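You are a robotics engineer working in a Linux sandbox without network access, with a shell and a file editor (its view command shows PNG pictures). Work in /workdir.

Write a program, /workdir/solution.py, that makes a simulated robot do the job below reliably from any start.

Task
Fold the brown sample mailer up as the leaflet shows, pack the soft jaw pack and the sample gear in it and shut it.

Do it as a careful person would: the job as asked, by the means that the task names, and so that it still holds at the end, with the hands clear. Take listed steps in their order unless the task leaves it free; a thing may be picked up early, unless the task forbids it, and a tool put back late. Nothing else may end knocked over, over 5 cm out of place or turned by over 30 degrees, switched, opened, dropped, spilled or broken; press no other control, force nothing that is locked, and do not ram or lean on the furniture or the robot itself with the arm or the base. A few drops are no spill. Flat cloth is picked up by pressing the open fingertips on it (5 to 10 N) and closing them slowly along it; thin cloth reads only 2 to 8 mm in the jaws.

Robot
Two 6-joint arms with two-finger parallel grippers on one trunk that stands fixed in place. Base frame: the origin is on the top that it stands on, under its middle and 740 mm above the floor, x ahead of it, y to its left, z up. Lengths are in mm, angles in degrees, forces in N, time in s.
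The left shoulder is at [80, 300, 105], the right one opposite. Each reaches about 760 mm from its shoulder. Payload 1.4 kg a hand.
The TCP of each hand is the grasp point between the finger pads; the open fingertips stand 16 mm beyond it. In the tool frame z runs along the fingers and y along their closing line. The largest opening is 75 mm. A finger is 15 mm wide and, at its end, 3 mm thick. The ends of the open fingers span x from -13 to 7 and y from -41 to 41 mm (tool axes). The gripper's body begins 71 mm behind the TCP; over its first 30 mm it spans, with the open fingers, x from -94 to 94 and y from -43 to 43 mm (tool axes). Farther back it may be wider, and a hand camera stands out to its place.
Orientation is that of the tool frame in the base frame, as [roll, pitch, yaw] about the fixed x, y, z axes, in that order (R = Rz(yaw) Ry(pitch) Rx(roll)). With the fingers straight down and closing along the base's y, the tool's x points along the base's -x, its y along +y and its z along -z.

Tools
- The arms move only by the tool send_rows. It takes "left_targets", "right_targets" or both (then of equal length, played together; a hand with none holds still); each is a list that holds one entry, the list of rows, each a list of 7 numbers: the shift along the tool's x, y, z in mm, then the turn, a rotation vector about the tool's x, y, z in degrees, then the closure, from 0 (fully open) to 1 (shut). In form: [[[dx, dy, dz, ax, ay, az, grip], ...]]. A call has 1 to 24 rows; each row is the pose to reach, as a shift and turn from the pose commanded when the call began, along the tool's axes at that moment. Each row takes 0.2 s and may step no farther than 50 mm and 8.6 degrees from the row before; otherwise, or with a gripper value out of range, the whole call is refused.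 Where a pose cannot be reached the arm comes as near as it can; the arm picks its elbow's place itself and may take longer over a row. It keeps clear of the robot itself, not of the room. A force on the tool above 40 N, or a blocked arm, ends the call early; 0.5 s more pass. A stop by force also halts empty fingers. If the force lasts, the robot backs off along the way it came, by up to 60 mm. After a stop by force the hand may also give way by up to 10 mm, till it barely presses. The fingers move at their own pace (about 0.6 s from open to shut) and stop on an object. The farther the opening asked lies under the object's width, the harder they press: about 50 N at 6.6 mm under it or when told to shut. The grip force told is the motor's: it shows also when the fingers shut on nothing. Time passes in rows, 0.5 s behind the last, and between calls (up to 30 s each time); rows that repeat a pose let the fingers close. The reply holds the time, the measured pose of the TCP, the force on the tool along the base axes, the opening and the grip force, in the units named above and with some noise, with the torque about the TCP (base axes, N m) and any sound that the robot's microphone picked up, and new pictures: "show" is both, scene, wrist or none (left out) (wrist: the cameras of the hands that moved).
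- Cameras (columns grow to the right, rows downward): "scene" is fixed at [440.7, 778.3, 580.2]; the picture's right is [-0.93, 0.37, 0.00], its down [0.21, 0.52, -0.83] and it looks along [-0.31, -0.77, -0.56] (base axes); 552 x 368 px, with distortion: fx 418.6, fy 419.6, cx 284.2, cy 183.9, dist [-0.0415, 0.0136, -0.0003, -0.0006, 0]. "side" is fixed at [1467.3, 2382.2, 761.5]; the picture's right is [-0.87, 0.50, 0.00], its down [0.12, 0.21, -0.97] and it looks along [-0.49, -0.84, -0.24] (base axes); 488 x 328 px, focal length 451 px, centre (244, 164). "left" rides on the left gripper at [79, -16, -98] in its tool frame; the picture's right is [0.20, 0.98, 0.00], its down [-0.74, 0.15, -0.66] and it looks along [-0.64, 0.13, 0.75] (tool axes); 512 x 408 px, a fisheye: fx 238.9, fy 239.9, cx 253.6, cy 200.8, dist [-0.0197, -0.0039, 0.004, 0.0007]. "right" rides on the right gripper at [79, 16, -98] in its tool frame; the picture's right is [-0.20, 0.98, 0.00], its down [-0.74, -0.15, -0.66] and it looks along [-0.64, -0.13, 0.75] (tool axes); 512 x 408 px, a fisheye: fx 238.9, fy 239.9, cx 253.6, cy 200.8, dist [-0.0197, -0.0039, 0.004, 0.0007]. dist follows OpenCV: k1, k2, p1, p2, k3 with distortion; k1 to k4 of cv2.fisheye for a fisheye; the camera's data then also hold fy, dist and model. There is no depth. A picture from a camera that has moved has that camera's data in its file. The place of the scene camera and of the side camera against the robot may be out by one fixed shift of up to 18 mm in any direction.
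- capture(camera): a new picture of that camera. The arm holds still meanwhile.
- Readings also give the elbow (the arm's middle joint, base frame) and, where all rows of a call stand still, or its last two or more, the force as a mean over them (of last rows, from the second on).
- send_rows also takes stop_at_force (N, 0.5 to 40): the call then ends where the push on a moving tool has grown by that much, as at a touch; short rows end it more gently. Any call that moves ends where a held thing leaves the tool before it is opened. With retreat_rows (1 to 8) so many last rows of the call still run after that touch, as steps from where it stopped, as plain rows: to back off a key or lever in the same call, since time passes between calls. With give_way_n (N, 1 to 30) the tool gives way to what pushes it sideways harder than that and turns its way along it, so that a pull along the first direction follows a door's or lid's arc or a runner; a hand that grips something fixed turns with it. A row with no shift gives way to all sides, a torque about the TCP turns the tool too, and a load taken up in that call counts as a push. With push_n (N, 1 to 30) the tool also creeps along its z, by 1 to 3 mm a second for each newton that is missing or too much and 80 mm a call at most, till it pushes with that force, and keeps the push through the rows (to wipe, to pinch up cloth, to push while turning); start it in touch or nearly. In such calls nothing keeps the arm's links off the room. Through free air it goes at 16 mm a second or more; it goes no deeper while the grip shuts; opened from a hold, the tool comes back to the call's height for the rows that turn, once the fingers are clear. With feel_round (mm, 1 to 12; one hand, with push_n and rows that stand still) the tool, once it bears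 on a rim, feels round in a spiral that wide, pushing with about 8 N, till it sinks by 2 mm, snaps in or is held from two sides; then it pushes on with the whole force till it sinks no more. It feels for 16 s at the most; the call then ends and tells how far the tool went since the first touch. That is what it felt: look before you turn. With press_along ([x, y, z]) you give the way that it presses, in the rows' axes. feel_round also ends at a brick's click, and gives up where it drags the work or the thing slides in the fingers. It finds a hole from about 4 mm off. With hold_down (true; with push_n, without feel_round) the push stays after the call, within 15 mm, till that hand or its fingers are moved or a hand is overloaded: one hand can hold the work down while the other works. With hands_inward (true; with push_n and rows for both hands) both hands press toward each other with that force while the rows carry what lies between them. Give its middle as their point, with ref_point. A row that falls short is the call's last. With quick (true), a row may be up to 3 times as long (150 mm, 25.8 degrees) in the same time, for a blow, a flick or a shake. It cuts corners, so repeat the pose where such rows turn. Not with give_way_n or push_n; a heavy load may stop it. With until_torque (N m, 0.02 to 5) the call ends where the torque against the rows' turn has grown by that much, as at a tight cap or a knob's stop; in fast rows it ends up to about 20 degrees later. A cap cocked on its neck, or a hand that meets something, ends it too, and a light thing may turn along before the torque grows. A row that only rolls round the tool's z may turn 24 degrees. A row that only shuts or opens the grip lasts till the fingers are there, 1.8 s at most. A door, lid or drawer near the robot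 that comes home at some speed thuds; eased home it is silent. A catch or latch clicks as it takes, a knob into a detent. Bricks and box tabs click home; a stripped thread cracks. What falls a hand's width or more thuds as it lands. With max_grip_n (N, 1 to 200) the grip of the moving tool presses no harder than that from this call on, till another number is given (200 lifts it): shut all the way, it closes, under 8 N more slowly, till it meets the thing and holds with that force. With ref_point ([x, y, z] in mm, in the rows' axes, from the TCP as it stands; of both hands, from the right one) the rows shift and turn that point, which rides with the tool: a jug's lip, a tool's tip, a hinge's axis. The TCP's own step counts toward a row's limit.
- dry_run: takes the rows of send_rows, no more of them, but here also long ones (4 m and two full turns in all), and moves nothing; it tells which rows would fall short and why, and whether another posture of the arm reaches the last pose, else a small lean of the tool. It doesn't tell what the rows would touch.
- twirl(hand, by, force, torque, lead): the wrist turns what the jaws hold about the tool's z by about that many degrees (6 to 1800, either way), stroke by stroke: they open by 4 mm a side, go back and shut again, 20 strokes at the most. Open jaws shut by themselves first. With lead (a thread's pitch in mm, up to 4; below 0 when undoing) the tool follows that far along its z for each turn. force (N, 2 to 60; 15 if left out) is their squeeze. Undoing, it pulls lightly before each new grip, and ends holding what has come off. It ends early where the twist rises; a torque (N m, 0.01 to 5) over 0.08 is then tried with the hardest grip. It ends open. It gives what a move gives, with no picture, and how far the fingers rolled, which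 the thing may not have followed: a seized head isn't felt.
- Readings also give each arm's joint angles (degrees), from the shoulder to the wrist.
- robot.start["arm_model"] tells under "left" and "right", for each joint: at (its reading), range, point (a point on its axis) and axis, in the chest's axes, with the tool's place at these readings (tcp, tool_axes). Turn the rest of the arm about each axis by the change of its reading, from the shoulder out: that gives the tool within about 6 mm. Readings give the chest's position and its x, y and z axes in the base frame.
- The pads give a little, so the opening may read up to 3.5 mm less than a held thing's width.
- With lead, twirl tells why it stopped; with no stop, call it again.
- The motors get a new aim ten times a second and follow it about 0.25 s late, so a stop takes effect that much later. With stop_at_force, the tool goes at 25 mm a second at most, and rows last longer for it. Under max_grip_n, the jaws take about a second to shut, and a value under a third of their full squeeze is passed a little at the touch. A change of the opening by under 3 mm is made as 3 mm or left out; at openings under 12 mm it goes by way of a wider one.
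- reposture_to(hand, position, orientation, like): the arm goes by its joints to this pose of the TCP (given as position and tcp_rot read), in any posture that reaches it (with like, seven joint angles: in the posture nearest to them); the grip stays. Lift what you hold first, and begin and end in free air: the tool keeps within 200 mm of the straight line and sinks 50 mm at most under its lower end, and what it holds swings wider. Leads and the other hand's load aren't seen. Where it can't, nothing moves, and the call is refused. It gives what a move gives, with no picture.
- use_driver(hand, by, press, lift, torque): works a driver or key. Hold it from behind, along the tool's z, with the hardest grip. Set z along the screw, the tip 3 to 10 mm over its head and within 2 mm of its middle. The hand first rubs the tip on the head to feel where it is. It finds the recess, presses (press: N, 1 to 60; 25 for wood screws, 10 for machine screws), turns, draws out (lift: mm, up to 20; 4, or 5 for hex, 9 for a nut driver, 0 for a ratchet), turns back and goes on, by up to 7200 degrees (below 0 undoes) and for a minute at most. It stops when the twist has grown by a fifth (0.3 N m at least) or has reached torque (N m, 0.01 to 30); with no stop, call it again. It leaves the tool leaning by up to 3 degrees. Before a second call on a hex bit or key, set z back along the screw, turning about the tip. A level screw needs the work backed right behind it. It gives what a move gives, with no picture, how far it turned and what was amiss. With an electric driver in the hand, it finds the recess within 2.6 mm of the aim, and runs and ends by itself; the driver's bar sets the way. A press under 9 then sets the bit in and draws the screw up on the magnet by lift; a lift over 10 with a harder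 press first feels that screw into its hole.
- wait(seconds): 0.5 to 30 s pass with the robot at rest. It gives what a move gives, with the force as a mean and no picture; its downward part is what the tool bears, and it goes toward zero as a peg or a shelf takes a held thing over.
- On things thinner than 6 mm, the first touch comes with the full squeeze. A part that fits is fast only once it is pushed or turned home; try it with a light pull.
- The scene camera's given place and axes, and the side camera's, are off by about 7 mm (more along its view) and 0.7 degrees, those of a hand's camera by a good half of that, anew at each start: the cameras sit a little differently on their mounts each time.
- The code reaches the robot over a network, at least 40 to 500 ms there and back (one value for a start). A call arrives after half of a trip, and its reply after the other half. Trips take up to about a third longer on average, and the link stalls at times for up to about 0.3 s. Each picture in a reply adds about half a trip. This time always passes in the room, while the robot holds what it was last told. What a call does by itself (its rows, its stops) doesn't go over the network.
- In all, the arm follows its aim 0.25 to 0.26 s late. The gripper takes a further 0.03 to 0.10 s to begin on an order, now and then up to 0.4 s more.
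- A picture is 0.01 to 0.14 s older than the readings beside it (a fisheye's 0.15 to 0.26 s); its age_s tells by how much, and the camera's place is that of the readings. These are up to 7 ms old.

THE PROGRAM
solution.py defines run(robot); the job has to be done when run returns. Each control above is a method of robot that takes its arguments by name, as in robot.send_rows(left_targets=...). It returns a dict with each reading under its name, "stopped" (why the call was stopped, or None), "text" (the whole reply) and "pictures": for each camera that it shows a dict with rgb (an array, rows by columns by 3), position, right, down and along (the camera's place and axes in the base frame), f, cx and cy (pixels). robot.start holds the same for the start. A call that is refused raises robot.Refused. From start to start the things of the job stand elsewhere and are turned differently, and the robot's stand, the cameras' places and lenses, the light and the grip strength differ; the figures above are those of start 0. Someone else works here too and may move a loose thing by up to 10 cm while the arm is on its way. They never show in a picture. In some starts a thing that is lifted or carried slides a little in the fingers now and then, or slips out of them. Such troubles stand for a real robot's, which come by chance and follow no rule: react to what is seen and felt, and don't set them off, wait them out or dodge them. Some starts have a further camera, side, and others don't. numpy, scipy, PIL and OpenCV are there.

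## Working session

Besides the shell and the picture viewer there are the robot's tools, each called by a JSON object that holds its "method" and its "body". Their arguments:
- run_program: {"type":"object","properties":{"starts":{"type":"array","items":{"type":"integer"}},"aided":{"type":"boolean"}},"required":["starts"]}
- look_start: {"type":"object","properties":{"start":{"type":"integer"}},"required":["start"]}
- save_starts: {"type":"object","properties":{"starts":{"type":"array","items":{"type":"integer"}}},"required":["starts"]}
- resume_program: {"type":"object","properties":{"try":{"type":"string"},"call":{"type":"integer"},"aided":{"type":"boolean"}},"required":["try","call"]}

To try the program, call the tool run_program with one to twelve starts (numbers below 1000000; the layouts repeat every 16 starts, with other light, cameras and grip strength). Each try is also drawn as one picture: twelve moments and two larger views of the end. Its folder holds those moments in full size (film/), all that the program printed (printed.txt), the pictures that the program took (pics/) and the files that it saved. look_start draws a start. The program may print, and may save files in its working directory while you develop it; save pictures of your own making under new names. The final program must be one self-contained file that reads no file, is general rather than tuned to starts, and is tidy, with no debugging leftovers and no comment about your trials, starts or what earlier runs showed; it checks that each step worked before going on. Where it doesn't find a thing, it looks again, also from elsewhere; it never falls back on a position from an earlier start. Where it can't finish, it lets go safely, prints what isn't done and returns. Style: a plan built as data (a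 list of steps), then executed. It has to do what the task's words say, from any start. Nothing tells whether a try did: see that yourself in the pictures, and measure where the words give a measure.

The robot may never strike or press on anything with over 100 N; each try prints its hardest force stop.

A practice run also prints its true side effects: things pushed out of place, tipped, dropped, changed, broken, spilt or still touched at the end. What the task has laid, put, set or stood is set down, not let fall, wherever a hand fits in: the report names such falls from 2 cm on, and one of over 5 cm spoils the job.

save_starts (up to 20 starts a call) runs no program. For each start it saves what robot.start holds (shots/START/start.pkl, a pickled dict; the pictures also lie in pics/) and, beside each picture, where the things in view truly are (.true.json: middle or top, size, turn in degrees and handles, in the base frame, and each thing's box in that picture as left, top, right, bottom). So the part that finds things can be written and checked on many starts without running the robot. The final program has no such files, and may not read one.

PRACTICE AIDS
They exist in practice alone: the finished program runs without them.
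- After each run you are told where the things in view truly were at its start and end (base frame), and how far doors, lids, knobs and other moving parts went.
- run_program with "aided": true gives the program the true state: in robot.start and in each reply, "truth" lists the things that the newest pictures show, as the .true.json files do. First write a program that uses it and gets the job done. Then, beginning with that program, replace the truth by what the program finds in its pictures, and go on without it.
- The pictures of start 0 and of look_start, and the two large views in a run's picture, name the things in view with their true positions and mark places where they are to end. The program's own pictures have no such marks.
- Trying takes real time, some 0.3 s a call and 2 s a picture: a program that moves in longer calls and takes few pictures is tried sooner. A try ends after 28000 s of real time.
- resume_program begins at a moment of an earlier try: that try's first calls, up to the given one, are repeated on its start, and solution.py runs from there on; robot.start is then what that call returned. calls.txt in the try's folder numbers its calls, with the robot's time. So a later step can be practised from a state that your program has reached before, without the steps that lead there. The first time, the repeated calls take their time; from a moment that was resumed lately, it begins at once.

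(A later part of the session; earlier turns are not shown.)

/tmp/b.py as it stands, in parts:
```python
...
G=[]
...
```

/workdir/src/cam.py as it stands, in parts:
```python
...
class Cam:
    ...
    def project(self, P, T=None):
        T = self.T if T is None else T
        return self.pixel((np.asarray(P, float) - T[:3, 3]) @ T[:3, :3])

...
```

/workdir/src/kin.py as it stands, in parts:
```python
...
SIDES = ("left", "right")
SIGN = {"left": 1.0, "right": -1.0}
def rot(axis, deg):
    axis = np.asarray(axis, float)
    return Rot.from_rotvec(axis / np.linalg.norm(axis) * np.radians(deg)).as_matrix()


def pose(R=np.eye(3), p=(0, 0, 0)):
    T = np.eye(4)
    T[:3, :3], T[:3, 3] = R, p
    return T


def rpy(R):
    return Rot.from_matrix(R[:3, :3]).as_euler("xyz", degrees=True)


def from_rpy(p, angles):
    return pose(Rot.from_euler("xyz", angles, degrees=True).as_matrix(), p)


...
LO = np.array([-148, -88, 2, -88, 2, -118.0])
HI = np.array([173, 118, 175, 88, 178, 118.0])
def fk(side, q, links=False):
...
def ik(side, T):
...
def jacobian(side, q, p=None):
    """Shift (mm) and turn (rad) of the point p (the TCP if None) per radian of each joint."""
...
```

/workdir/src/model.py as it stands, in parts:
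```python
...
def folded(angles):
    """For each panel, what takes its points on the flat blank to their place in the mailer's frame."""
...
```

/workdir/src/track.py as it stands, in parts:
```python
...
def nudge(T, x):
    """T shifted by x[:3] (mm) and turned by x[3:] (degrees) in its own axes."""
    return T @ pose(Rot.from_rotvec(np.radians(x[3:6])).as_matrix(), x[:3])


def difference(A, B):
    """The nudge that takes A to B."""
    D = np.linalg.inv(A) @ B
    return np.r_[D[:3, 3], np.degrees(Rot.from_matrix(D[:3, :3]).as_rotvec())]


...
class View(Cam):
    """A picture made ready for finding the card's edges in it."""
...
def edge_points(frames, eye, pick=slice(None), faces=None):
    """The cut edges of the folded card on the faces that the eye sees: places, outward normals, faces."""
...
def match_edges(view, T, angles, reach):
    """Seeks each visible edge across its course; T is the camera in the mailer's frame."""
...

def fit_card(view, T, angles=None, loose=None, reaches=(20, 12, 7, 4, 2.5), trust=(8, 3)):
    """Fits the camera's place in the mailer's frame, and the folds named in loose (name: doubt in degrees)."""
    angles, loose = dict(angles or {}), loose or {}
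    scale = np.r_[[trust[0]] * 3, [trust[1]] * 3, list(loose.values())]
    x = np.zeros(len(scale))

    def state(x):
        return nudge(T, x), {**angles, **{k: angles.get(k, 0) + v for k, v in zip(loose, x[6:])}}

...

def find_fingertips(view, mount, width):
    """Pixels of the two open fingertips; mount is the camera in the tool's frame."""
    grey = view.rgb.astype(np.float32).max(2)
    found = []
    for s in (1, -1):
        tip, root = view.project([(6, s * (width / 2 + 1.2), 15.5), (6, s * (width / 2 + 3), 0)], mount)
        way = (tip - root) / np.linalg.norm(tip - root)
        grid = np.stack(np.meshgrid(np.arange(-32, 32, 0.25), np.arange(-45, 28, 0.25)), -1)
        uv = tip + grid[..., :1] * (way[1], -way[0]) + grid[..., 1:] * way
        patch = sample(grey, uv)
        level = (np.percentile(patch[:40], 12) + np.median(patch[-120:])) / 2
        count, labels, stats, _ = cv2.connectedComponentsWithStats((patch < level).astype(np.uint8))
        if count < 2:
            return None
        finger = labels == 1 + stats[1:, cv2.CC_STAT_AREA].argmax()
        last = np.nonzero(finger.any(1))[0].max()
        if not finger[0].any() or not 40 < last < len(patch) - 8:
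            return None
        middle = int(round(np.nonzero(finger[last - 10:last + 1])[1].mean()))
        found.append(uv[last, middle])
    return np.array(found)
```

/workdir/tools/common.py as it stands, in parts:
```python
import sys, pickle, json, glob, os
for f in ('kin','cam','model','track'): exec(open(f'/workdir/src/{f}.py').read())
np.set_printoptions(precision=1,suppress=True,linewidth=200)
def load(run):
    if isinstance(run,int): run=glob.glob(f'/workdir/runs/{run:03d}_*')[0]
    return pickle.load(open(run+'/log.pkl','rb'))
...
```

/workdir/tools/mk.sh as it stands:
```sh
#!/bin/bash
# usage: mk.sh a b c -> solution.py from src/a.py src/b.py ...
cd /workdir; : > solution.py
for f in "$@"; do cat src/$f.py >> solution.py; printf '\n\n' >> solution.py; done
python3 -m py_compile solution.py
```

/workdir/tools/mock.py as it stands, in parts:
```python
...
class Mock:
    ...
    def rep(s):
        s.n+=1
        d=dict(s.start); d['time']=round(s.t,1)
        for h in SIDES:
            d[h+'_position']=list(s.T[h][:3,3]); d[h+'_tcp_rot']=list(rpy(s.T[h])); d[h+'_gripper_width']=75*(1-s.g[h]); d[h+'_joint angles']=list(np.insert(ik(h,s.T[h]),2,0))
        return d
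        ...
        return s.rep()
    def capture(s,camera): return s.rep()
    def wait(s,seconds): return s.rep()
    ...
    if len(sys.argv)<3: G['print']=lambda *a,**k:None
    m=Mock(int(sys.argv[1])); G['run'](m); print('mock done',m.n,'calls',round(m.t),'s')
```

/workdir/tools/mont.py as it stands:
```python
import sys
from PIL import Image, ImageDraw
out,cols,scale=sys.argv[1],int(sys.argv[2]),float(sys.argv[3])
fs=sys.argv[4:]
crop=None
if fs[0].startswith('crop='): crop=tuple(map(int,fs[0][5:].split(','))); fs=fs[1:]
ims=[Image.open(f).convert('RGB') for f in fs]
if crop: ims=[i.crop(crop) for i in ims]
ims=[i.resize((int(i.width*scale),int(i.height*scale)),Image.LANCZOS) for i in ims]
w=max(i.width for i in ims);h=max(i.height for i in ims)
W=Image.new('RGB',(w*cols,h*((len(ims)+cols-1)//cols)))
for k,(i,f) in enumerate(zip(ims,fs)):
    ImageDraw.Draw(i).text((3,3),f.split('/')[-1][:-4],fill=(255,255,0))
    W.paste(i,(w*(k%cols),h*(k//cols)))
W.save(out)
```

```bash
cd /workdir && cp src/track.py src/track_old.py && python3 - <<'E'
s=open('src/track.py').read()
a=s.index('def fit_card'); b=s.index('def find_fingertips')
s=s[:a]+'''def fit_card(view, state, cov, reaches):
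    """Fits what state(x) gives, the camera in the mailer's frame and the folds, to the picture's edges."""
    x, prior = np.zeros(len(cov)), np.linalg.inv(cov)
    for reach in reaches:
        m = match_edges(view, *state(x), reach)
        ok = m["found"]

        def miss(x):
            T, angles = state(x)
            P = edge_points(folded(angles), None, ok, m["faces"][ok])[0]
            return ((view.project(P, T) - m["at"][ok]) * m["normal"][ok]).sum(1)

        soft, r = reach / 5, miss(x)
        J = np.array([(miss(x + 0.01 * e) - r) / 0.01 for e in np.eye(len(x))]).T
        for _ in range(5):
            w = 1 / (1 + (r / soft) ** 2) / (3 * soft) ** 2
            H = J.T @ (J * w[:, None]) + prior
            x = x - np.linalg.solve(H, J.T @ (w * r) + prior @ x)
            r = miss(x)
    m = match_edges(view, *state(x), 2.5)
    good = m["found"] & (abs(m["offset"]) < 1.2)
    return dict(x=x, cov=np.linalg.inv(H), good=good, seen=m["seen"], score=good.sum() / max(m["seen"].sum(), 1), match=m)


'''+s[b:]
open('src/track.py','w').write(s)
E
cat > src/belief.py <<'E'
FOLDS = NAMES[1:]
TIP = pose(p=(1.5, 0, 16))
inv = np.linalg.inv


def slopes(f, x, h=0.01):
    y = f(x)
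    return np.array([(f(x + h * e) - y) / h for e in np.eye(len(x))]).T


class Belief:
    """A Kalman filter over each arm's hidden errors, the mailer's place and the angles of its folds."""

    JOINTS = {"left": slice(0, 6), "right": slice(18, 24)}
    STAND = {"left": slice(6, 12), "right": slice(24, 30)}
    MOUNT = {"left": slice(12, 18), "right": slice(30, 36)}
    PLACE, ANGLES = slice(36, 39), slice(39, None)

    def __init__(self, mounts):
        arm = [1, 0.5, 0.7, 2.5, 1.5, 1.7, 3, 3, 2, 0.2, 0.4, 0.5, 4, 4, 6, 0.4, 0.4, 0.4]
        self.P = np.diag(np.r_[arm, arm, 10, 10, 3, np.full(len(FOLDS), 0.2)] ** 2)
        self.x = np.zeros(len(self.P))
        for s in SIDES:
            self.x[self.STAND[s]] = (0, 0, -1.5, 0, -0.7, 0)
        self.mounts = mounts

    def mailer(self, x=None):
        place = (self.x if x is None else x)[self.PLACE]
        return pose(rot(Z, place[2]), (place[0], place[1], 0))

    def angles(self):
        return dict(zip(FOLDS, self.x[self.ANGLES]))

    def tool(self, s, q, x=None):
        """Where the tool truly is when the joints read q."""
        x = self.x if x is None else x
        return nudge(np.eye(4), x[self.STAND[s]]) @ fk(s, q + x[self.JOINTS[s]])

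    def joints(self, s, T):
        """What the joints read when the tool truly is at T."""
        q = ik(s, inv(nudge(np.eye(4), self.x[self.STAND[s]])) @ T)
        return None if q is None else q - self.x[self.JOINTS[s]]

    def mount(self, s, x=None):
        return nudge(self.mounts[s], (self.x if x is None else x)[self.MOUNT[s]])

    def eye(self, s, q, x=None):
        """The hand's camera in the mailer's frame."""
        return inv(self.mailer(x)) @ self.tool(s, q, x) @ self.mount(s, x)

    def measure(self, f, value, doubt):
        H = slopes(f, self.x)
        K = self.P @ H.T @ inv(H @ self.P @ H.T + np.diag(np.full(len(H), doubt) ** 2))
        self.x = self.x + K @ (value - f(self.x))
        self.P = self.P - K @ H @ self.P

    def see_fingertips(self, s, view, pixels, width):
        tips = [(6, k * (width / 2 + 1.2), 15.5) for k in (1, -1)]
        self.measure(lambda x: view.project(tips, self.mount(s, x)).ravel(), pixels.ravel(), 0.4)

    def shake(self, mm, deg):
        """The mailer may have slid."""
        self.P[self.PLACE, self.PLACE] += np.diag([mm, mm, deg]) ** 2

    def expect(self, name, angle, doubt):
        i = self.ANGLES.start + FOLDS.index(name)
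        self.x[i], self.P[i], self.P[:, i] = angle, 0, 0
        self.P[i, i] = doubt ** 2

    def fit(self, s, q, view):
        """Fits a picture of the mailer; accept() takes the result in."""
        T, angles = self.eye(s, q), self.x[self.ANGLES]
        H = slopes(lambda x: np.r_[difference(T, self.eye(s, q, x)), x[self.ANGLES]], self.x)
        S = H @ self.P @ H.T + np.diag(np.r_[[0.6] * 3, [0.25] * 3, [0.3] * len(FOLDS)] ** 2)
        spread = 1.5 * np.sqrt(np.trace(S[:3, :3])) + 4 * np.sqrt(np.trace(S[3:6, 3:6]))
        reaches = [r for r in (20, 12) if r < 2.5 * spread] + [7, 4, 2.5]

        def state(d):
            return nudge(T, d), dict(zip(FOLDS, angles + d[6:]))

        fit = fit_card(view, state, S, reaches)
        K = self.P @ H.T @ inv(S)
        return dict(fit, state=state(fit["x"]), mean=self.x + K @ fit["x"], spread=self.P - K @ (S - fit["cov"]) @ K.T)

    def accept(self, fit):
        self.x, self.P = fit["mean"], fit["spread"]
E
sed -i "s/('kin','cam','model','track')/('kin','cam','model','track','belief')/" tools/common.py
cat >> tools/common.py <<'E'
def reading(d,s): return from_rpy(d[s+'_position'],d[s+'_tcp_rot'])
def overlay(view,fit,scale=2):
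    im=cv2.resize(view.rgb[...,::-1],None,fx=scale,fy=scale,interpolation=cv2.INTER_CUBIC)
    T,a=fit['state']; P=edge_points(folded(a),T[:3,3])[0]; uv=view.project(P,T)
    for p,g,s in zip(uv,fit['good'],fit['seen']):
        if s: cv2.circle(im,tuple(int(round((v+.5)*scale-.5)) for v in p),1,(0,255,0) if g else (0,0,255),-1)
    return im
E
cat > /tmp/d.py <<'E'
exec(open('/workdir/tools/common.py').read())
import time
np.set_printoptions(precision=1)
for n in (3,7):
    L=load(f'/workdir/runs/008_start{n}'); st=pickle.load(open(f'/workdir/shots/{n}/start.pkl','rb'))
    m=[t for t in json.load(open(f'/workdir/shots/{n}/pics/000_scene.true.json'))['things'] if t['name']=='brown sample mailer'][0]
    B=Belief({s:inv(reading(st,s))@Cam(st['pictures'][s]).T for s in SIDES}); B.x[36:39]=(*m['centre'][:2],m['yaw']-90)
    c={s:0 for s in SIDES}
    for _,tag,cmd,d in L:
        if tag!='look': continue
        s,p=list(d['pictures'].items())[0]; v=View(p); c[s]+=1
        if c[s]>8: continue
        t=time.time()
        tips=find_fingertips(v,B.mount(s),75)
        if tips is not None and c[s]<3: B.see_fingertips(s,v,tips,75)
        f=B.fit(s,ik(s,reading(d,s)),v); B.accept(f)
        print(n,s,round(f['score'],2),f['x'][:6],abs(f['x'][6:]).max().round(1),B.x[36:39],round(time.time()-t,2))
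E
python3 /tmp/d.py
```

```text
3 left 0.99 [-5.6 -7.   4.6 -2.7  1.3  0.8] 0.1 [221.7  -1.4  -6.6] 0.11
3 left 1.0 [ 0.4  0.3  3.1 -0.4 -0.7 -0.2] 0.1 [220.4  -4.5  -5.6] 0.12
3 left 0.98 [-1.4 -0.2  0.1 -0.2  0.3 -0.7] 0.1 [219.6  -5.3  -5.6] 0.14
3 left 0.97 [-1.1  0.2  1.1 -0.2 -0.1  0.2] 0.1 [219.2  -4.3  -5.9] 0.09
3 left 0.96 [ 0.1 -0.6 -0.2  0.3 -0.3  0.2] 0.1 [218.8  -4.2  -5.9] 0.09
3 left 0.99 [-0.2  0.4  1.4 -0.9 -0.4 -0.1] 0.1 [219.1  -4.7  -5.6] 0.09
3 left 0.98 [-0.6  0.   0.2 -0.3  0.1 -0.6] 0.0 [219.1  -5.1  -5.7] 0.08
3 left 0.98 [ 1.2 -0.3 -0.5 -0.3 -0.   1.1] 0.1 [218.2  -4.5  -5.5] 0.08
3 right 0.97 [-2.5  4.8  9.8 -1.  -1.4 -3.3] 0.1 [219.9  -4.9  -5.5] 0.14
3 right 0.95 [ 0.6  1.9  0.3 -0.   0.8 -0.1] 0.1 [221.8  -5.   -5.1] 0.12
3 right 0.95 [-0.5  1.4 -1.2  0.3  0.4 -0.8] 0.1 [222.2  -4.1  -5. ] 0.12
3 right 0.98 [ 1.1 -0.4  0.2 -0.1  0.4 -0.4] 0.1 [221.9  -4.2  -5. ] 0.11
3 right 1.0 [ 0.5 -0.5  1.2 -0.4 -0.5 -0.2] 0.1 [222.2  -3.8  -5. ] 0.11
3 right 0.99 [ 0.4 -0.4  0.7  0.3 -0.4  0.5] 0.1 [222.3  -3.8  -5. ] 0.09
3 right 0.98 [ 0.4 -0.1 -0.5  0.2 -0.1  0.3] 0.1 [222.6  -3.8  -5. ] 0.09
3 right 1.0 [ 0.6  0.9  0.7 -0.2  0.1  0.3] 0.1 [222.5  -4.   -4.9] 0.09
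7 left 0.9 [ 3.9 -0.8  2.6  0.7  0.2 -1.1] 0.2 [288.3  -7.5  -9.4] 0.14
7 left 0.81 [ 2.2 -0.5 -2.3  0.8 -0.4  0. ] 0.1 [287.9 -10.1  -8.4] 0.14
7 left 0.9 [-0.9  0.2  0.1  0.2 -0.3 -0.3] 0.1 [288.3 -10.2  -8.1] 0.1
7 left 0.77 [-0.3 -0.3 -0.2  0.2 -0.3 -0. ] 0.0 [288.  -10.   -8.2] 0.08
7 left 0.82 [-0.5  0.4  0.1 -0.1  0.4 -0.1] 0.1 [287.9 -10.3  -8.2] 0.08
7 left 0.8 [-0.6  0.3  0.   0.1 -0.6 -0.1] 0.1 [288.  -10.1  -8.2] 0.09
7 left 0.85 [ 0.1  0.   0.5 -0.3 -0.4  0.3] 0.1 [288.  -10.   -8.1] 0.09
7 left 0.91 [-0.1 -0.3  0.  -0.2 -0.2  0.6] 0.1 [288.   -9.7  -8.1] 0.09
7 right 0.75 [ 3.6 -5.2 -6.8  2.2 -1.5  1.6] 0.1 [289.2  -8.3  -7.8] 0.14
7 right 0.95 [ 2.3  0.3  2.6 -0.9  0.3 -0.1] 0.1 [285.8  -9.   -8.6] 0.14
7 right 0.9 [ 0.8  0.2 -0.1 -0.   0.3  0.4] 0.0 [285.5  -9.2  -8.7] 0.09
7 right 0.71 [-0.  -0.2  0.1  0.1  0.2  0. ] 0.1 [285.5  -9.3  -8.7] 0.08
7 right 0.86 [-0.4 -0.6  0.2  0.1  0.2 -0.6] 0.1 [285.1  -9.5  -8.8] 0.08
7 right 0.86 [ 1.5 -0.6  0.8  0.1  0.2  0.3] 0.1 [285.4  -8.8  -8.7] 0.09
7 right 0.83 [ 0.4 -0.2  1.1 -0.2 -0.1 -0. ] 0.1 [285.2  -9.1  -8.8] 0.1
7 right 0.81 [ 1.2  0.8  1.  -0.1  0.1  0.3] 0.1 [285.5  -9.3  -8.7] 0.12
```

```bash
cd /workdir && cat > src/rig.py <<'E'
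from collections import namedtuple

STIFFNESS = np.array([80, 80, 80, 10, 10, 10.0])
FRICTION = np.array([0.2, 0.4, 0.4, 0.3, 0.3, 0.35])

# Where the point between the fingertips is to be (mailer's frame), the opening, and the force to press with.
Aim = namedtuple("Aim", "T width force", defaults=[(0, 0, 0)])


class Trouble(Exception):
    pass


def between(A, B, t):
    turn = Rot.from_matrix(A[:3, :3].T @ B[:3, :3]).as_rotvec()
    return pose(A[:3, :3] @ Rot.from_rotvec(turn * t).as_matrix(), A[:3, 3] + (B[:3, 3] - A[:3, 3]) * t)


def apart(A, B):
    d = difference(A, B)
    return np.linalg.norm(d[:3]), np.linalg.norm(d[3:])


def hand(p, yaw, ahead=0.0, aside=0.0):
    """Fingertips at p, the camera looking along yaw; the fingers lean ahead, then to their left."""
    return pose(rot(Z, yaw) @ rot(X, aside) @ rot(Y, 180 - ahead), p)


class Rig:
    """Moves the fingertips to true places in the mailer's frame, and keeps the belief up to date."""

    def __init__(self, robot):
        self.robot, self.last = robot, dict(robot.start)
        self.belief = Belief({s: inv(self.reading(s)) @ Cam(robot.start["pictures"][s]).T for s in SIDES})
        self.width = {s: self.last[s + "_gripper_width"] for s in SIDES}
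        self.sent, self.goal, self.force, self.drag = {}, {}, {}, {}
        for s in SIDES:
            self.reset(s)

    def call(self, name, **args):
        reply = getattr(self.robot, name)(**args)
        self.last.update(reply)
        return reply

    def reading(self, s):
        return from_rpy(self.last[s + "_position"], self.last[s + "_tcp_rot"])

    def joints(self, s):
        return ik(s, self.reading(s))

    def tips(self, s):
        """Where the point between the fingertips is now, in the mailer's frame."""
        return inv(self.belief.mailer()) @ self.belief.tool(s, self.joints(s)) @ TIP

    def reset(self, s):
        """Makes the pose that the arm is in its commanded pose."""
        self.sent[s], self.goal[s] = self.reading(s), self.joints(s)
        self.force[s], self.drag[s] = np.zeros(3), np.zeros(6)
        self.call("reposture_to", hand=s, position=self.sent[s][:3, 3].tolist(), orientation=rpy(self.sent[s]).tolist())

    def solve(self, s, T):
        q = self.belief.joints(s, self.belief.mailer() @ T @ inv(TIP))
        if q is None or (q < LO).any() or (q > HI).any():
            raise Trouble(f"the {s} hand cannot reach {T[:3, 3].round()} {q}")
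        return q

    def aim(self, s):
        M = self.belief.mailer()
        return Aim(inv(M) @ self.belief.tool(s, self.goal[s]) @ TIP, self.width[s], self.force[s] @ M[:3, :3])

    def move(self, paths, mm=25, deg=6, by_joints=False, **options):
        """Plays a list of aims for each hand, in step with each other, at so many mm and degrees a row."""
        rows = {s: [] for s in paths}
        here = {s: self.aim(s) for s in paths}
        for k in range(max(len(p) for p in paths.values())):
            there = {s: p[min(k, len(p) - 1)] for s, p in paths.items()}
            spans = np.array([apart(here[s].T, there[s].T) for s in paths]) / (mm, deg)
            pushes = [np.linalg.norm(np.subtract(here[s].force, there[s].force)) / 5 for s in paths]
            count = int(np.ceil(max(spans.max() * (1.3 if by_joints else 1), *pushes, 0.5)))
            for s in paths:
                a, b = here[s], there[s]
                qa, qb = self.solve(s, a.T), self.solve(s, b.T)
                for t in np.arange(1, count + 1) / count:
                    q = qa + (qb - qa) * t if by_joints else self.solve(s, between(a.T, b.T, t))
                    force = self.belief.mailer()[:3, :3] @ (np.multiply(a.force, 1 - t) + np.multiply(b.force, t))
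                    rows[s].append((self.command(s, q, force), b.width))
            here = there
        return self.send(rows, **options)

    def command(self, s, q, force):
        """The pose to command so that the soft joints come to q while the fingertips press with that force."""
        self.drag[s] = np.clip(self.drag[s] + (q - self.goal[s]) / 0.5, -1, 1)
        self.goal[s], self.force[s] = q, force
        torque = jacobian(s, q, (fk(s, q) @ TIP)[:3, 3])[:3].T @ force / 1000
        return fk(s, np.clip(q + np.degrees(torque / STIFFNESS) + FRICTION * self.drag[s], LO + 0.5, HI - 0.5))

    def send(self, rows, **options):
        steps, before = {s: [] for s in rows}, dict(self.sent)
        for k in range(len(next(iter(rows.values())))):
            count = int(np.ceil(max(max(np.divide(apart(before[s], rows[s][k][0]), (45, 8))) for s in rows) + 1e-6))
            for s in rows:
                T, width = rows[s][k]
                steps[s] += [(between(before[s], T, t), width) for t in np.arange(1, count + 1) / count]
                before[s] = T
        for k in range(0, len(next(iter(steps.values()))), 24):
            targets = {}
            for s, part in steps.items():
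                part = part[k:k + 24]
                targets[s + "_targets"] = [[[*difference(self.sent[s], T).tolist(), float(np.clip(1 - w / 75, 0, 1))] for T, w in part]]
                self.sent[s], self.width[s] = part[-1]
            reply = self.call("send_rows", **targets, **options)
            if reply["stopped"] or "out of reach" in reply["text"]:
                for s in rows:
                    self.reset(s)
                raise Trouble(reply["stopped"] or [line for line in reply["text"].split("\n") if "out of reach" in line][0])

    def grip(self, s, width, rows=2, **options):
        self.send({s: [(self.sent[s], width)] * rows}, **options)

    def picture(self, s):
        return View(self.call("capture", camera=s)["pictures"][s])

    def look(self, s, fingertips=False):
        view, width = self.picture(s), self.last[s + "_gripper_width"]
        if fingertips:
            pixels = find_fingertips(view, self.belief.mount(s), width)
            if pixels is not None:
                self.belief.see_fingertips(s, view, pixels, width)
        fit = self.belief.fit(s, self.joints(s), view)
        if fit["score"] > 0.4:
            self.belief.accept(fit)
        return fit
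E
cat > src/dbg.py <<'E'
import pickle, copy, os
np.set_printoptions(precision=1, suppress=True, linewidth=200)
LOG = []
TRUE = {}
SWAP = {"left": "right", "right": "left"}


def my_name(n):
    n = n.replace("brown sample mailer", "").strip()
    if not n: return "M"
    w = [SWAP.get(x, x) for x in n.split() if x != "wall"]
    if "wing" in w: w = [x for x in w if x != "lid"]
    if "tuck" in w: w = ["tuck"]
    return " ".join(w)


def short(n):
    return n if " " not in n else "".join(w[0] for w in n.split())


class Probe(Rig):
    tag = ""

    def call(self, name, **args):
        reply = Rig.call(self, name, **args)
        self.n = getattr(self, "n", 0) + 1
        self.truth(reply)
        LOG.append(dict(n=self.n, tag=self.tag, name=name, d={k: v for k, v in reply.items() if k != "arm_model"}, x=self.belief.x.copy(),
                        P=self.belief.P.copy() if reply.get("pictures") else None, sent=dict(self.sent), goal=dict(self.goal), mounts=self.belief.mounts))
        return reply

    def truth(self, reply):
        t = reply.get("truth") or []
        if isinstance(t, dict): t = t.get("things", t)
        if reply.get("pictures"):
            self.fresh = {my_name(x["name"]): x for x in t}
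            TRUE.update(self.fresh)

    def folds(self, least=1.0):
        F = getattr(self, "fresh", {})
        m = F.get("M")
        return (f"M{m['centre']} {m['yaw'] - 90} t{m['tilt']} " if m else "") + " ".join(f"{short(n)}={F[n]['now']:.0f}" for n in FOLDS if n in F and abs(F[n]["now"]) >= least)

    def cheat(self):
        for n in FOLDS:
            if n in self.fresh: self.belief.expect(n, self.fresh[n]["now"], 0.7)

    def say(self, tag, s=None):
        o = f"{self.n} {self.last['time']:.0f}s {tag}: "
        if s:
            T = self.tips(s); A = self.aim(s).T
            o += f"{s[0]} tip{T[:3, 3]} err{T[:3, 3] - A[:3, 3]} w{self.last[s + '_gripper_width']} gf{self.last[s + '_grasp_force']} F{np.array(self.last[s + '_contact_force']) @ self.belief.mailer()[:3, :3]} "
        snd = [l for l in self.last["text"].split("\n") if "sound" in l or "click" in l]
        print(o + self.folds(), *snd)

    def save(self):
        pickle.dump(LOG, open("log.pkl", "wb"))

    def begin(self):
        self.truth(self.robot.start)
        m = TRUE["M"]
        self.belief.x[Belief.PLACE] = (*m["centre"][:2], m["yaw"] - 90)

    def calibrate(self):
        for k, (x, y, z, yaw, ahead, aside) in enumerate([(30, 170, 90, 80, 15, 0), (80, 150, 70, 115, 20, 15), (-10, 160, 70, 55, 10, -20), (60, 150, 60, 90, 25, 0)]):
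            self.move({s: [Aim(hand((x, g * y, z), -g * yaw, ahead, g * aside), 75)] for s, g in SIGN.items()}, mm=40, deg=8, by_joints=True)
            for s in SIDES:
                f = self.look(s, k in (0, 3))
                if k == 3: print("cal", s, round(f["score"], 2), f["x"][:6])
E
cat > src/e6.py <<'E'
def pinch(F, tilt, width, near, force, way=1):
    """F: frame on the crease, x outward, z up. The near fingertip at (near, 3)."""
    T = hand((near, 0, 3), 90 * way, 0, -way * tilt)
    u = np.array([np.cos(np.radians(tilt)), 0, np.sin(np.radians(tilt))])
    T[:3, 3] += u * (width / 2 + 1.25)
    return Aim(F @ T, width, F[:3, :3] @ np.array(force, float))


def run(robot):
    r = Probe(robot); r.begin()
    up = lambda a, z: a._replace(T=pose(p=(0, 0, z)) @ a.T)
    try:
        r.calibrate()
        F = pose(p=(57, -35, 0))
        r.move({"left": [Aim(hand((70, 190, 50), -90, 30), 75)], "right": [up(pinch(F, -3, 75, -8, (0, 0, 0)), 40)]}, by_joints=True)
        r.move({"right": [up(pinch(F, -3, 75, -8, (0, 0, 0)), 10)]}, mm=15)
        r.look("right"); r.say("hover", "right")
        r.move({"right": [pinch(F, -3, 75, -8, (0, 0, 0)), pinch(F, -3, 75, -8, (0, 0, -10))]}, mm=5)
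        r.say("touch", "right")
        a = pinch(F, -3, 66, -8, (0, 0, -10))
        r.move({"right": [a._replace(width=45)] * 6}, max_grip_n=5)
        r.picture("right"); r.say("pinched", "right")
        for t in (5, 15, 30, 45, 55):
            r.move({"right": [pinch(F, t, 65 - t / 20, -8, (0, 0, -10))._replace(width=45)]}, deg=3)
            r.picture("left"); r.say(f"tilt {t}", "right")
        r.move({"right": [pinch(F, 55, 75, -8, (0, 0, -8))] * 3})
        r.picture("left"); r.say("open", "right")
        a = pinch(F, 55, 75, -8, (0, 0, 0))
        r.move({"right": [up(a, 5), a._replace(T=a.T @ pose(p=(0, 10, -30))), up(pinch(F, 20, 75, -8, (0, 0, 0)), 70)]})
        r.picture("left"); r.say("free", "right")
        r.call("wait", seconds=10)
        r.picture("left"); r.say("later", "right")
    finally:
        r.save()
E
cat >> tools/common.py <<'E'
E
python3 - <<'E'
s=open('/workdir/tools/mock.py').read()
s=s.replace("def capture(s,camera): return s.rep()","def capture(s,camera): return s.rep()")
s=s.replace("    m=Mock(int(sys.argv[1])); G['run'](m)","    if 'Rig' in G:\n        G['Rig'].look=lambda *a,**k:dict(score=1,x=np.zeros(22)); G['Rig'].picture=lambda s,*a,**k:s.call('capture',camera='left') and None\n    m=Mock(int(sys.argv[1])); G['run'](m)")
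open('/workdir/tools/mock.py','w').write(s)
E
tools/mk.sh kin cam model track belief rig dbg e6 && python3 tools/mock.py 3
```

```text
mock done 27 calls 27 scall 20: {'right floor': (10, 'plate')}
```

{"method": "run_program", "body": {"starts": [3], "aided": true}}

```text
start 3: the program ran to its end; ended at 43 s after 36 calls; force stops 0; side effects: none; picture: runs/009_start3/film.png
truly, at the start (base frame, mm): brown sample mailer middle [214.0, -4.0, 2.0], turned 85.0 degrees; soft jaw pack middle [326.0, 276.0, 10.0], turned 1.0 degrees; brown sample mailer inside top [210.0, -4.0, 3.0], turned 85.0 degrees; sample gear middle [291.0, -317.0, 9.0], turned 124.0 degrees; brown sample mailer right inner wall middle [232.0, 191.0, 2.0], turned to 0.0 degrees (shut 90.0, open 0.0); brown sample mailer left front ear middle [288.0, -131.0, 2.0], turned to -0.0 degrees (shut 90.0, open 0.0); thumb nut middle [315.0, -488.0, 7.0], turned 90.0 degrees; brown sample mailer right front ear middle [310.0, 107.0, 2.0], turned to -0.0 degrees (shut 90.0, open 0.0); brown sample mailer right wall top middle [229.0, 158.0, 2.0], turned to 0.0 degrees (shut 90.0, open 0.0); brown sample mailer left inner wall middle [196.0, -199.0, 2.0], turned to 0.0 degrees (shut 90.0, open 0.0); thumb nut middle [250.0, -488.0, 7.0], turned 90.0 degrees; brown sample mailer left wall top middle [199.0, -166.0, 2.0], turned to 0.0 degrees (shut 90.0, open 0.0); brown sample mailer right outer wall middle [226.0, 124.0, 2.0], turned to -0.0 degrees (shut 90.0, open 0.0); brown sample mailer left outer wall middle [202.0, -132.0, 2.0], turned to -0.0 degrees (shut 90.0, open 0.0); knurled work stop middle [210.0, 485.0, 7.0], turned 90.0 degrees; ribbed hand grip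 middle [165.0, -479.0, 24.0], turned 90.0 degrees
truly, at the end (base frame, mm): brown sample mailer middle [218.0, -4.0, 2.0], turned 85.0 degrees; soft jaw pack middle [326.0, 276.0, 10.0], turned 1.0 degrees; brown sample mailer inside top [214.0, -4.0, 3.0], turned 85.0 degrees; sample gear middle [291.0, -317.0, 9.0], turned 124.0 degrees; brown sample mailer right inner wall middle [235.0, 191.0, 2.0], turned to -0.0 degrees (shut 90.0, open 0.0); brown sample mailer right wall top middle [232.0, 158.0, 2.0], turned to -0.0 degrees (shut 90.0, open 0.0); brown sample mailer right front ear middle [314.0, 107.0, 2.0], turned to 0.0 degrees (shut 90.0, open 0.0); brown sample mailer front wall middle [304.0, -12.0, 2.0], turned to 0.1 degrees (shut 90.0, open 0.0); brown sample mailer right outer wall middle [229.0, 124.0, 2.0], turned to 0.0 degrees (shut 90.0, open 0.0); brown sample mailer left front ear middle [292.0, -132.0, 2.0], turned to 0.0 degrees (shut 90.0, open 0.0); brown sample mailer left outer wall middle [206.0, -133.0, 2.0], turned to 0.0 degrees (shut 90.0, open 0.0); brown sample mailer left wall top middle [203.0, -167.0, 2.0], turned to -0.0 degrees (shut 90.0, open 0.0); brown sample mailer right back ear middle [143.0, 123.0, 2.0], turned to -0.0 degrees (shut 90.0, open 0.0); brown sample mailer back wall middle [131.0, 3.0, 2.0], turned to -0.0 degrees (shut 90.0, open 0.0); brown sample mailer left inner wall middle [200.0, -200.0, 2.0], turned to -0.0 degrees (shut 90.0, open 0.0); brown sample mailer left back ear middle [122.0, -116.0, 2.0], turned to 0.0 degrees (shut 90.0, open 0.0)
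truly, parts that move: brown sample mailer right inner wall turns from 90 (shut) to 0 (open) degrees: 0 at the start, 0 to 0 on the way, -0 at the end; brown sample mailer left front ear turns from 90 (shut) to 0 (open) degrees: -0 at the start, -0 to -0 on the way, 0 at the end; brown sample mailer right front ear turns from 90 (shut) to 0 (open) degrees: -0 at the start, -0 to -0 on the way, 0 at the end; brown sample mailer right wall top turns from 90 (shut) to 0 (open) degrees: 0 at the start, 0 to 0 on the way, -0 at the end; brown sample mailer left inner wall turns from 90 (shut) to 0 (open) degrees: 0 at the start, 0 to 0 on the way, -0 at the end; brown sample mailer left wall top turns from 90 (shut) to 0 (open) degrees: 0 at the start, 0 to 0 on the way, -0 at the end; brown sample mailer right outer wall turns from 90 (shut) to 0 (open) degrees: -0 at the start, -0 to -0 on the way, 0 at the end; brown sample mailer left outer wall turns from 90 (shut) to 0 (open) degrees: -0 at the start, -0 to -0 on the way, 0 at the end
cal left 0.83 [-1.2 -0.2  0.4 -0.  -0.  -0.4]
cal right 0.91 [-0.1 -0.3 -0.4  0.1 -0.1 -0. ]
17 17s hover: r tip[ 86.6 -34.9   8.5] err[-0.1 -0.5 -1.2] w75.0 gf0.1 F[ 1.3  1.4 -0.3] M[214.0, -4.0, 2.0] -5.0 t0 
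18 19s touch: r tip[ 85.7 -35.    1.8] err[-2.   0.   0.9] w74.8 gf0.2 F[-1.8 -0.7 11.7] M[214.0, -4.0, 2.0] -5.0 t0 
20 20s pinched: r tip[ 83.9 -34.1   1.4] err[0.7 0.9 0.2] w66.9 gf5.6 F[ 0.3 -0.9 10.5] M[215.0, -4.0, 2.0] -5.0 t0 
22 22s tilt 5: r tip[ 83.1 -33.7   6.1] err[0.6 1.3 0.2] w66.7 gf3.8 F[ 2.8 -0.3 11.5] M[215.0, -4.0, 2.0] -5.0 t0 front=8
24 23s tilt 15: r tip[ 78.1 -33.8   9.9] err[-3.1  1.2 -1.7] w52.7 gf0.0 F[1.2 0.2 8.8] M[217.0, -4.0, 2.0] -5.0 t0 
26 25s tilt 30: r tip[ 73.3 -33.4  15.1] err[-4.3  1.6 -4.4] w46.0 gf0.2 F[1.8 0.6 9. ] M[218.0, -4.0, 2.0] -5.0 t0 
28 27s tilt 45: r tip[ 68.7 -33.5  20.4] err[-3.3  1.5 -5.7] w46.0 gf0.1 F[ 1.1 -1.2  8.2] M[218.0, -4.0, 2.0] -5.0 t0 
30 29s tilt 55: r tip[ 65.  -33.8  23.1] err[-2.6  1.2 -6.4] w45.8 gf0.0 F[1.9 0.2 8.6] M[218.0, -4.0, 2.0] -5.0 t0 
32 30s open: r tip[ 73.2 -34.4  35.2] err[2.  0.6 0.5] w74.3 gf0.0 F[0.6 0.3 8. ] M[218.0, -4.0, 2.0] -5.0 t0 
34 33s free: r tip[ 85.3 -35.5  85.5] err[-0.1 -0.5 -0.8] w74.8 gf0.0 F[-0.5 -1.8 -1.4] M[218.0, -4.0, 2.0] -5.0 t0 
36 43s later: r tip[ 85.4 -35.2  85.7] err[-0.  -0.2 -0.6] w74.8 gf0.0 F[-0.  -0.6  0.7] M[218.0, -4.0, 2.0] -5.0 t0
```

```bash
cd /workdir && python3 -c "
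exec(open('tools/common.py').read())
np.set_printoptions(precision=2)
L=load(9)
for l in L[15:27]:
    d=l['d']; 
    if 'right_torque' in d: print(l['n'],l['name'],d['time'],d['right_contact_force'],d['right_torque'],d['right_gripper_width'],d['right_grasp_force'],ik('right',l['sent']['right'])-ik('right',reading(d,'right')))
"; ls runs/009_start3/pics | grep png | tr '\n' ' '; python3 tools/mont.py pics/m.png 2 3 crop=150,100,400,290 runs/009_start3/pics/0{17,20}_right.png runs/009_start3/pics/0{22,24}_left.png
```

```text
16 send_rows 17.0 [1.4, 1.3, -0.3] [0.02, 0.01, -0.03] 75.0 0.1 [ 0.2   0.44  0.04  0.08  0.16 -0.05]
18 send_rows 18.6 [-1.9, -0.5, 11.7] [0.04, -0.43, 0.01] 74.8 0.2 [-0.13  2.92  1.53 -3.77 -0.51 -0.64]
19 send_rows 20.4 [0.2, -0.9, 10.5] [0.04, 0.06, -0.02] 66.9 5.6 [-0.04  2.33  1.56 -3.3  -0.94 -0.36]
21 send_rows 21.7 [2.8, -0.6, 11.5] [-0.03, 0.46, -0.04] 66.7 3.8 [ 0.51  2.13  1.63 -2.13 -0.77  0.57]
23 send_rows 23.2 [1.2, 0.1, 8.8] [0.01, 0.23, -0.02] 52.7 0.0 [ 0.22  2.17  1.34 -0.97 -1.8   0.68]
25 send_rows 25.1 [1.8, 0.4, 9.0] [-0.01, 0.16, 0.02] 46.0 0.2 [ 0.15  1.58  1.83 -0.46 -3.56  1.12]
27 send_rows 27.1 [1.0, -1.3, 8.2] [0.01, 0.05, 0.06] 46.0 0.1 [ 0.28  1.86  1.39  0.27 -5.26  1.83]
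000_left.png 000_right.png 000_scene.png 000_side.png 005_left.png 006_right.png 008_left.png 009_right.png 012_left.png 013_right.png 015_left.png 016_right.png 020_right.png 023_right.png 025_left.png 028_left.png 030_left.png 032_left.png 035_left.png 037_left.png 039_left.png 042_left.png Traceback (most recent call last):
  File "/workdir/tools/mont.py", line 7, in <module>
    ims=[Image.open(f).convert('RGB') for f in fs]
         ~~~~~~~~~~^^^
    fp = builtins.open(filename, "rb")
FileNotFoundError: [Errno 2] No such file or directory: 'runs/009_start3/pics/017_right.png'
```

View /workdir/pics/m.png

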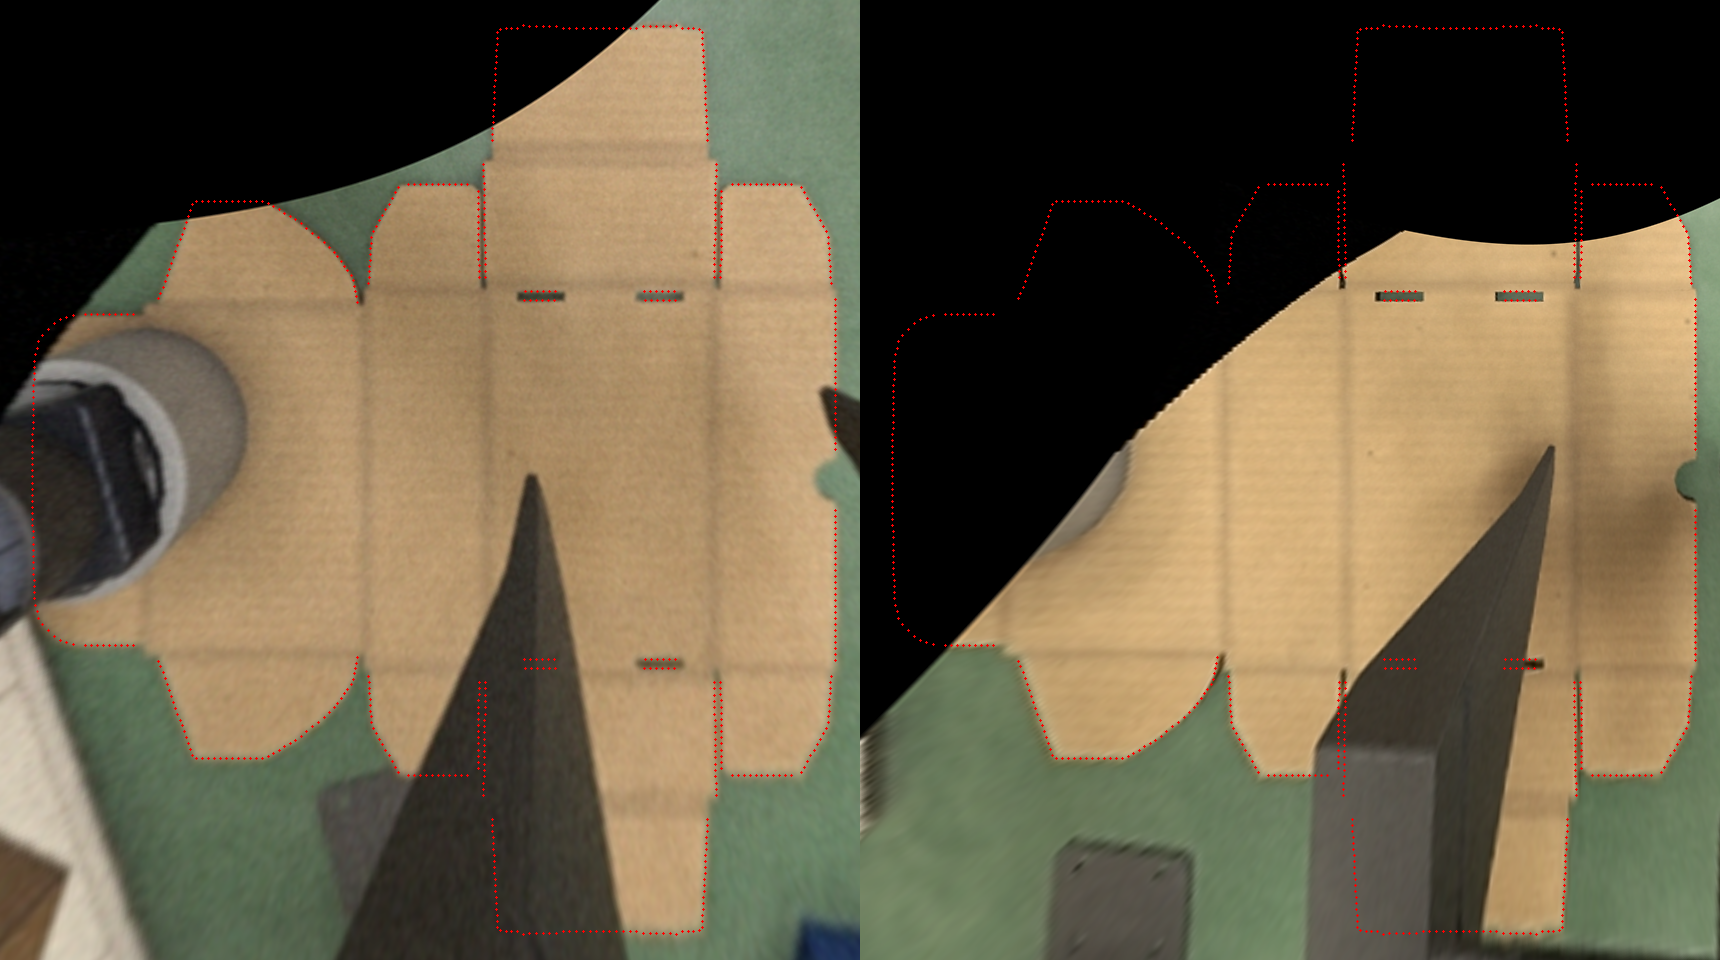

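```bash
cd /workdir && cat > tools/show.py <<'E'
"""show.py RUN[_start] cols scale [crop=l,t,r,b] [ov] n n n : pictures of these calls from log.pkl -> pics/m.png"""
exec(open('/workdir/tools/common.py').read())
r=sys.argv[1]; run=glob.glob(f'/workdir/runs/{int(r.split("_")[0]):03d}_start'+(r.split('_')[1] if '_' in r else '*'))[0]
L={l['n']:l for l in load(run)}; cols,sc=int(sys.argv[2]),float(sys.argv[3]); A=sys.argv[4:]; crop=None; ov='ov' in A
for a in A:
    if a.startswith('crop='): crop=list(map(int,a[5:].split(',')))
ims=[]
for n in [int(a) for a in A if a.isdigit()]:
    for k,p in L[n]['d']['pictures'].items():
        im=cv2.resize(np.asarray(p['rgb'])[...,::-1],None,fx=sc,fy=sc,interpolation=cv2.INTER_CUBIC if sc>1 else cv2.INTER_AREA)
        if ov and k in SIDES:
            l=L.get(n+1,L[n]); B=Belief(l['mounts']); B.x=l['x']; v=View(p); T=B.eye(k,ik(k,reading(L[n]['d'] if k+'_position' in L[n]['d'] else L[n-1]['d'],k)))
            m=match_edges(v,T,B.angles(),2.5); uv=v.project(edge_points(folded(B.angles()),T[:3,3])[0],T)
            for q,s,g in zip(uv,m['seen'],m['found']&(abs(m['offset'])<1.2)):
                if s: cv2.circle(im,tuple(int(round((u+.5)*sc-.5)) for u in q),1,(0,255,0) if g else (0,0,255),-1)
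        c=crop or ([30,0,480,408] if k in SIDES else [0,0,552,368])
        im=im[int(c[1]*sc):int(c[3]*sc),int(c[0]*sc):int(c[2]*sc)].copy()
        cv2.putText(im,f'{n} {k}',(3,14),0,.5,(0,255,255),1); ims.append(im)
h=max(i.shape[0] for i in ims);w=max(i.shape[1] for i in ims)
W=np.zeros((h*((len(ims)+cols-1)//cols),w*cols,3),np.uint8)
for k,i in enumerate(ims): W[h*(k//cols):h*(k//cols)+i.shape[0],w*(k%cols):w*(k%cols)+i.shape[1]]=i
cv2.imwrite('/workdir/pics/m.png',W)
E
python3 tools/show.py 9 2 2.2 crop=120,60,420,270 17 20 22 24
```

```text
(no output)
```

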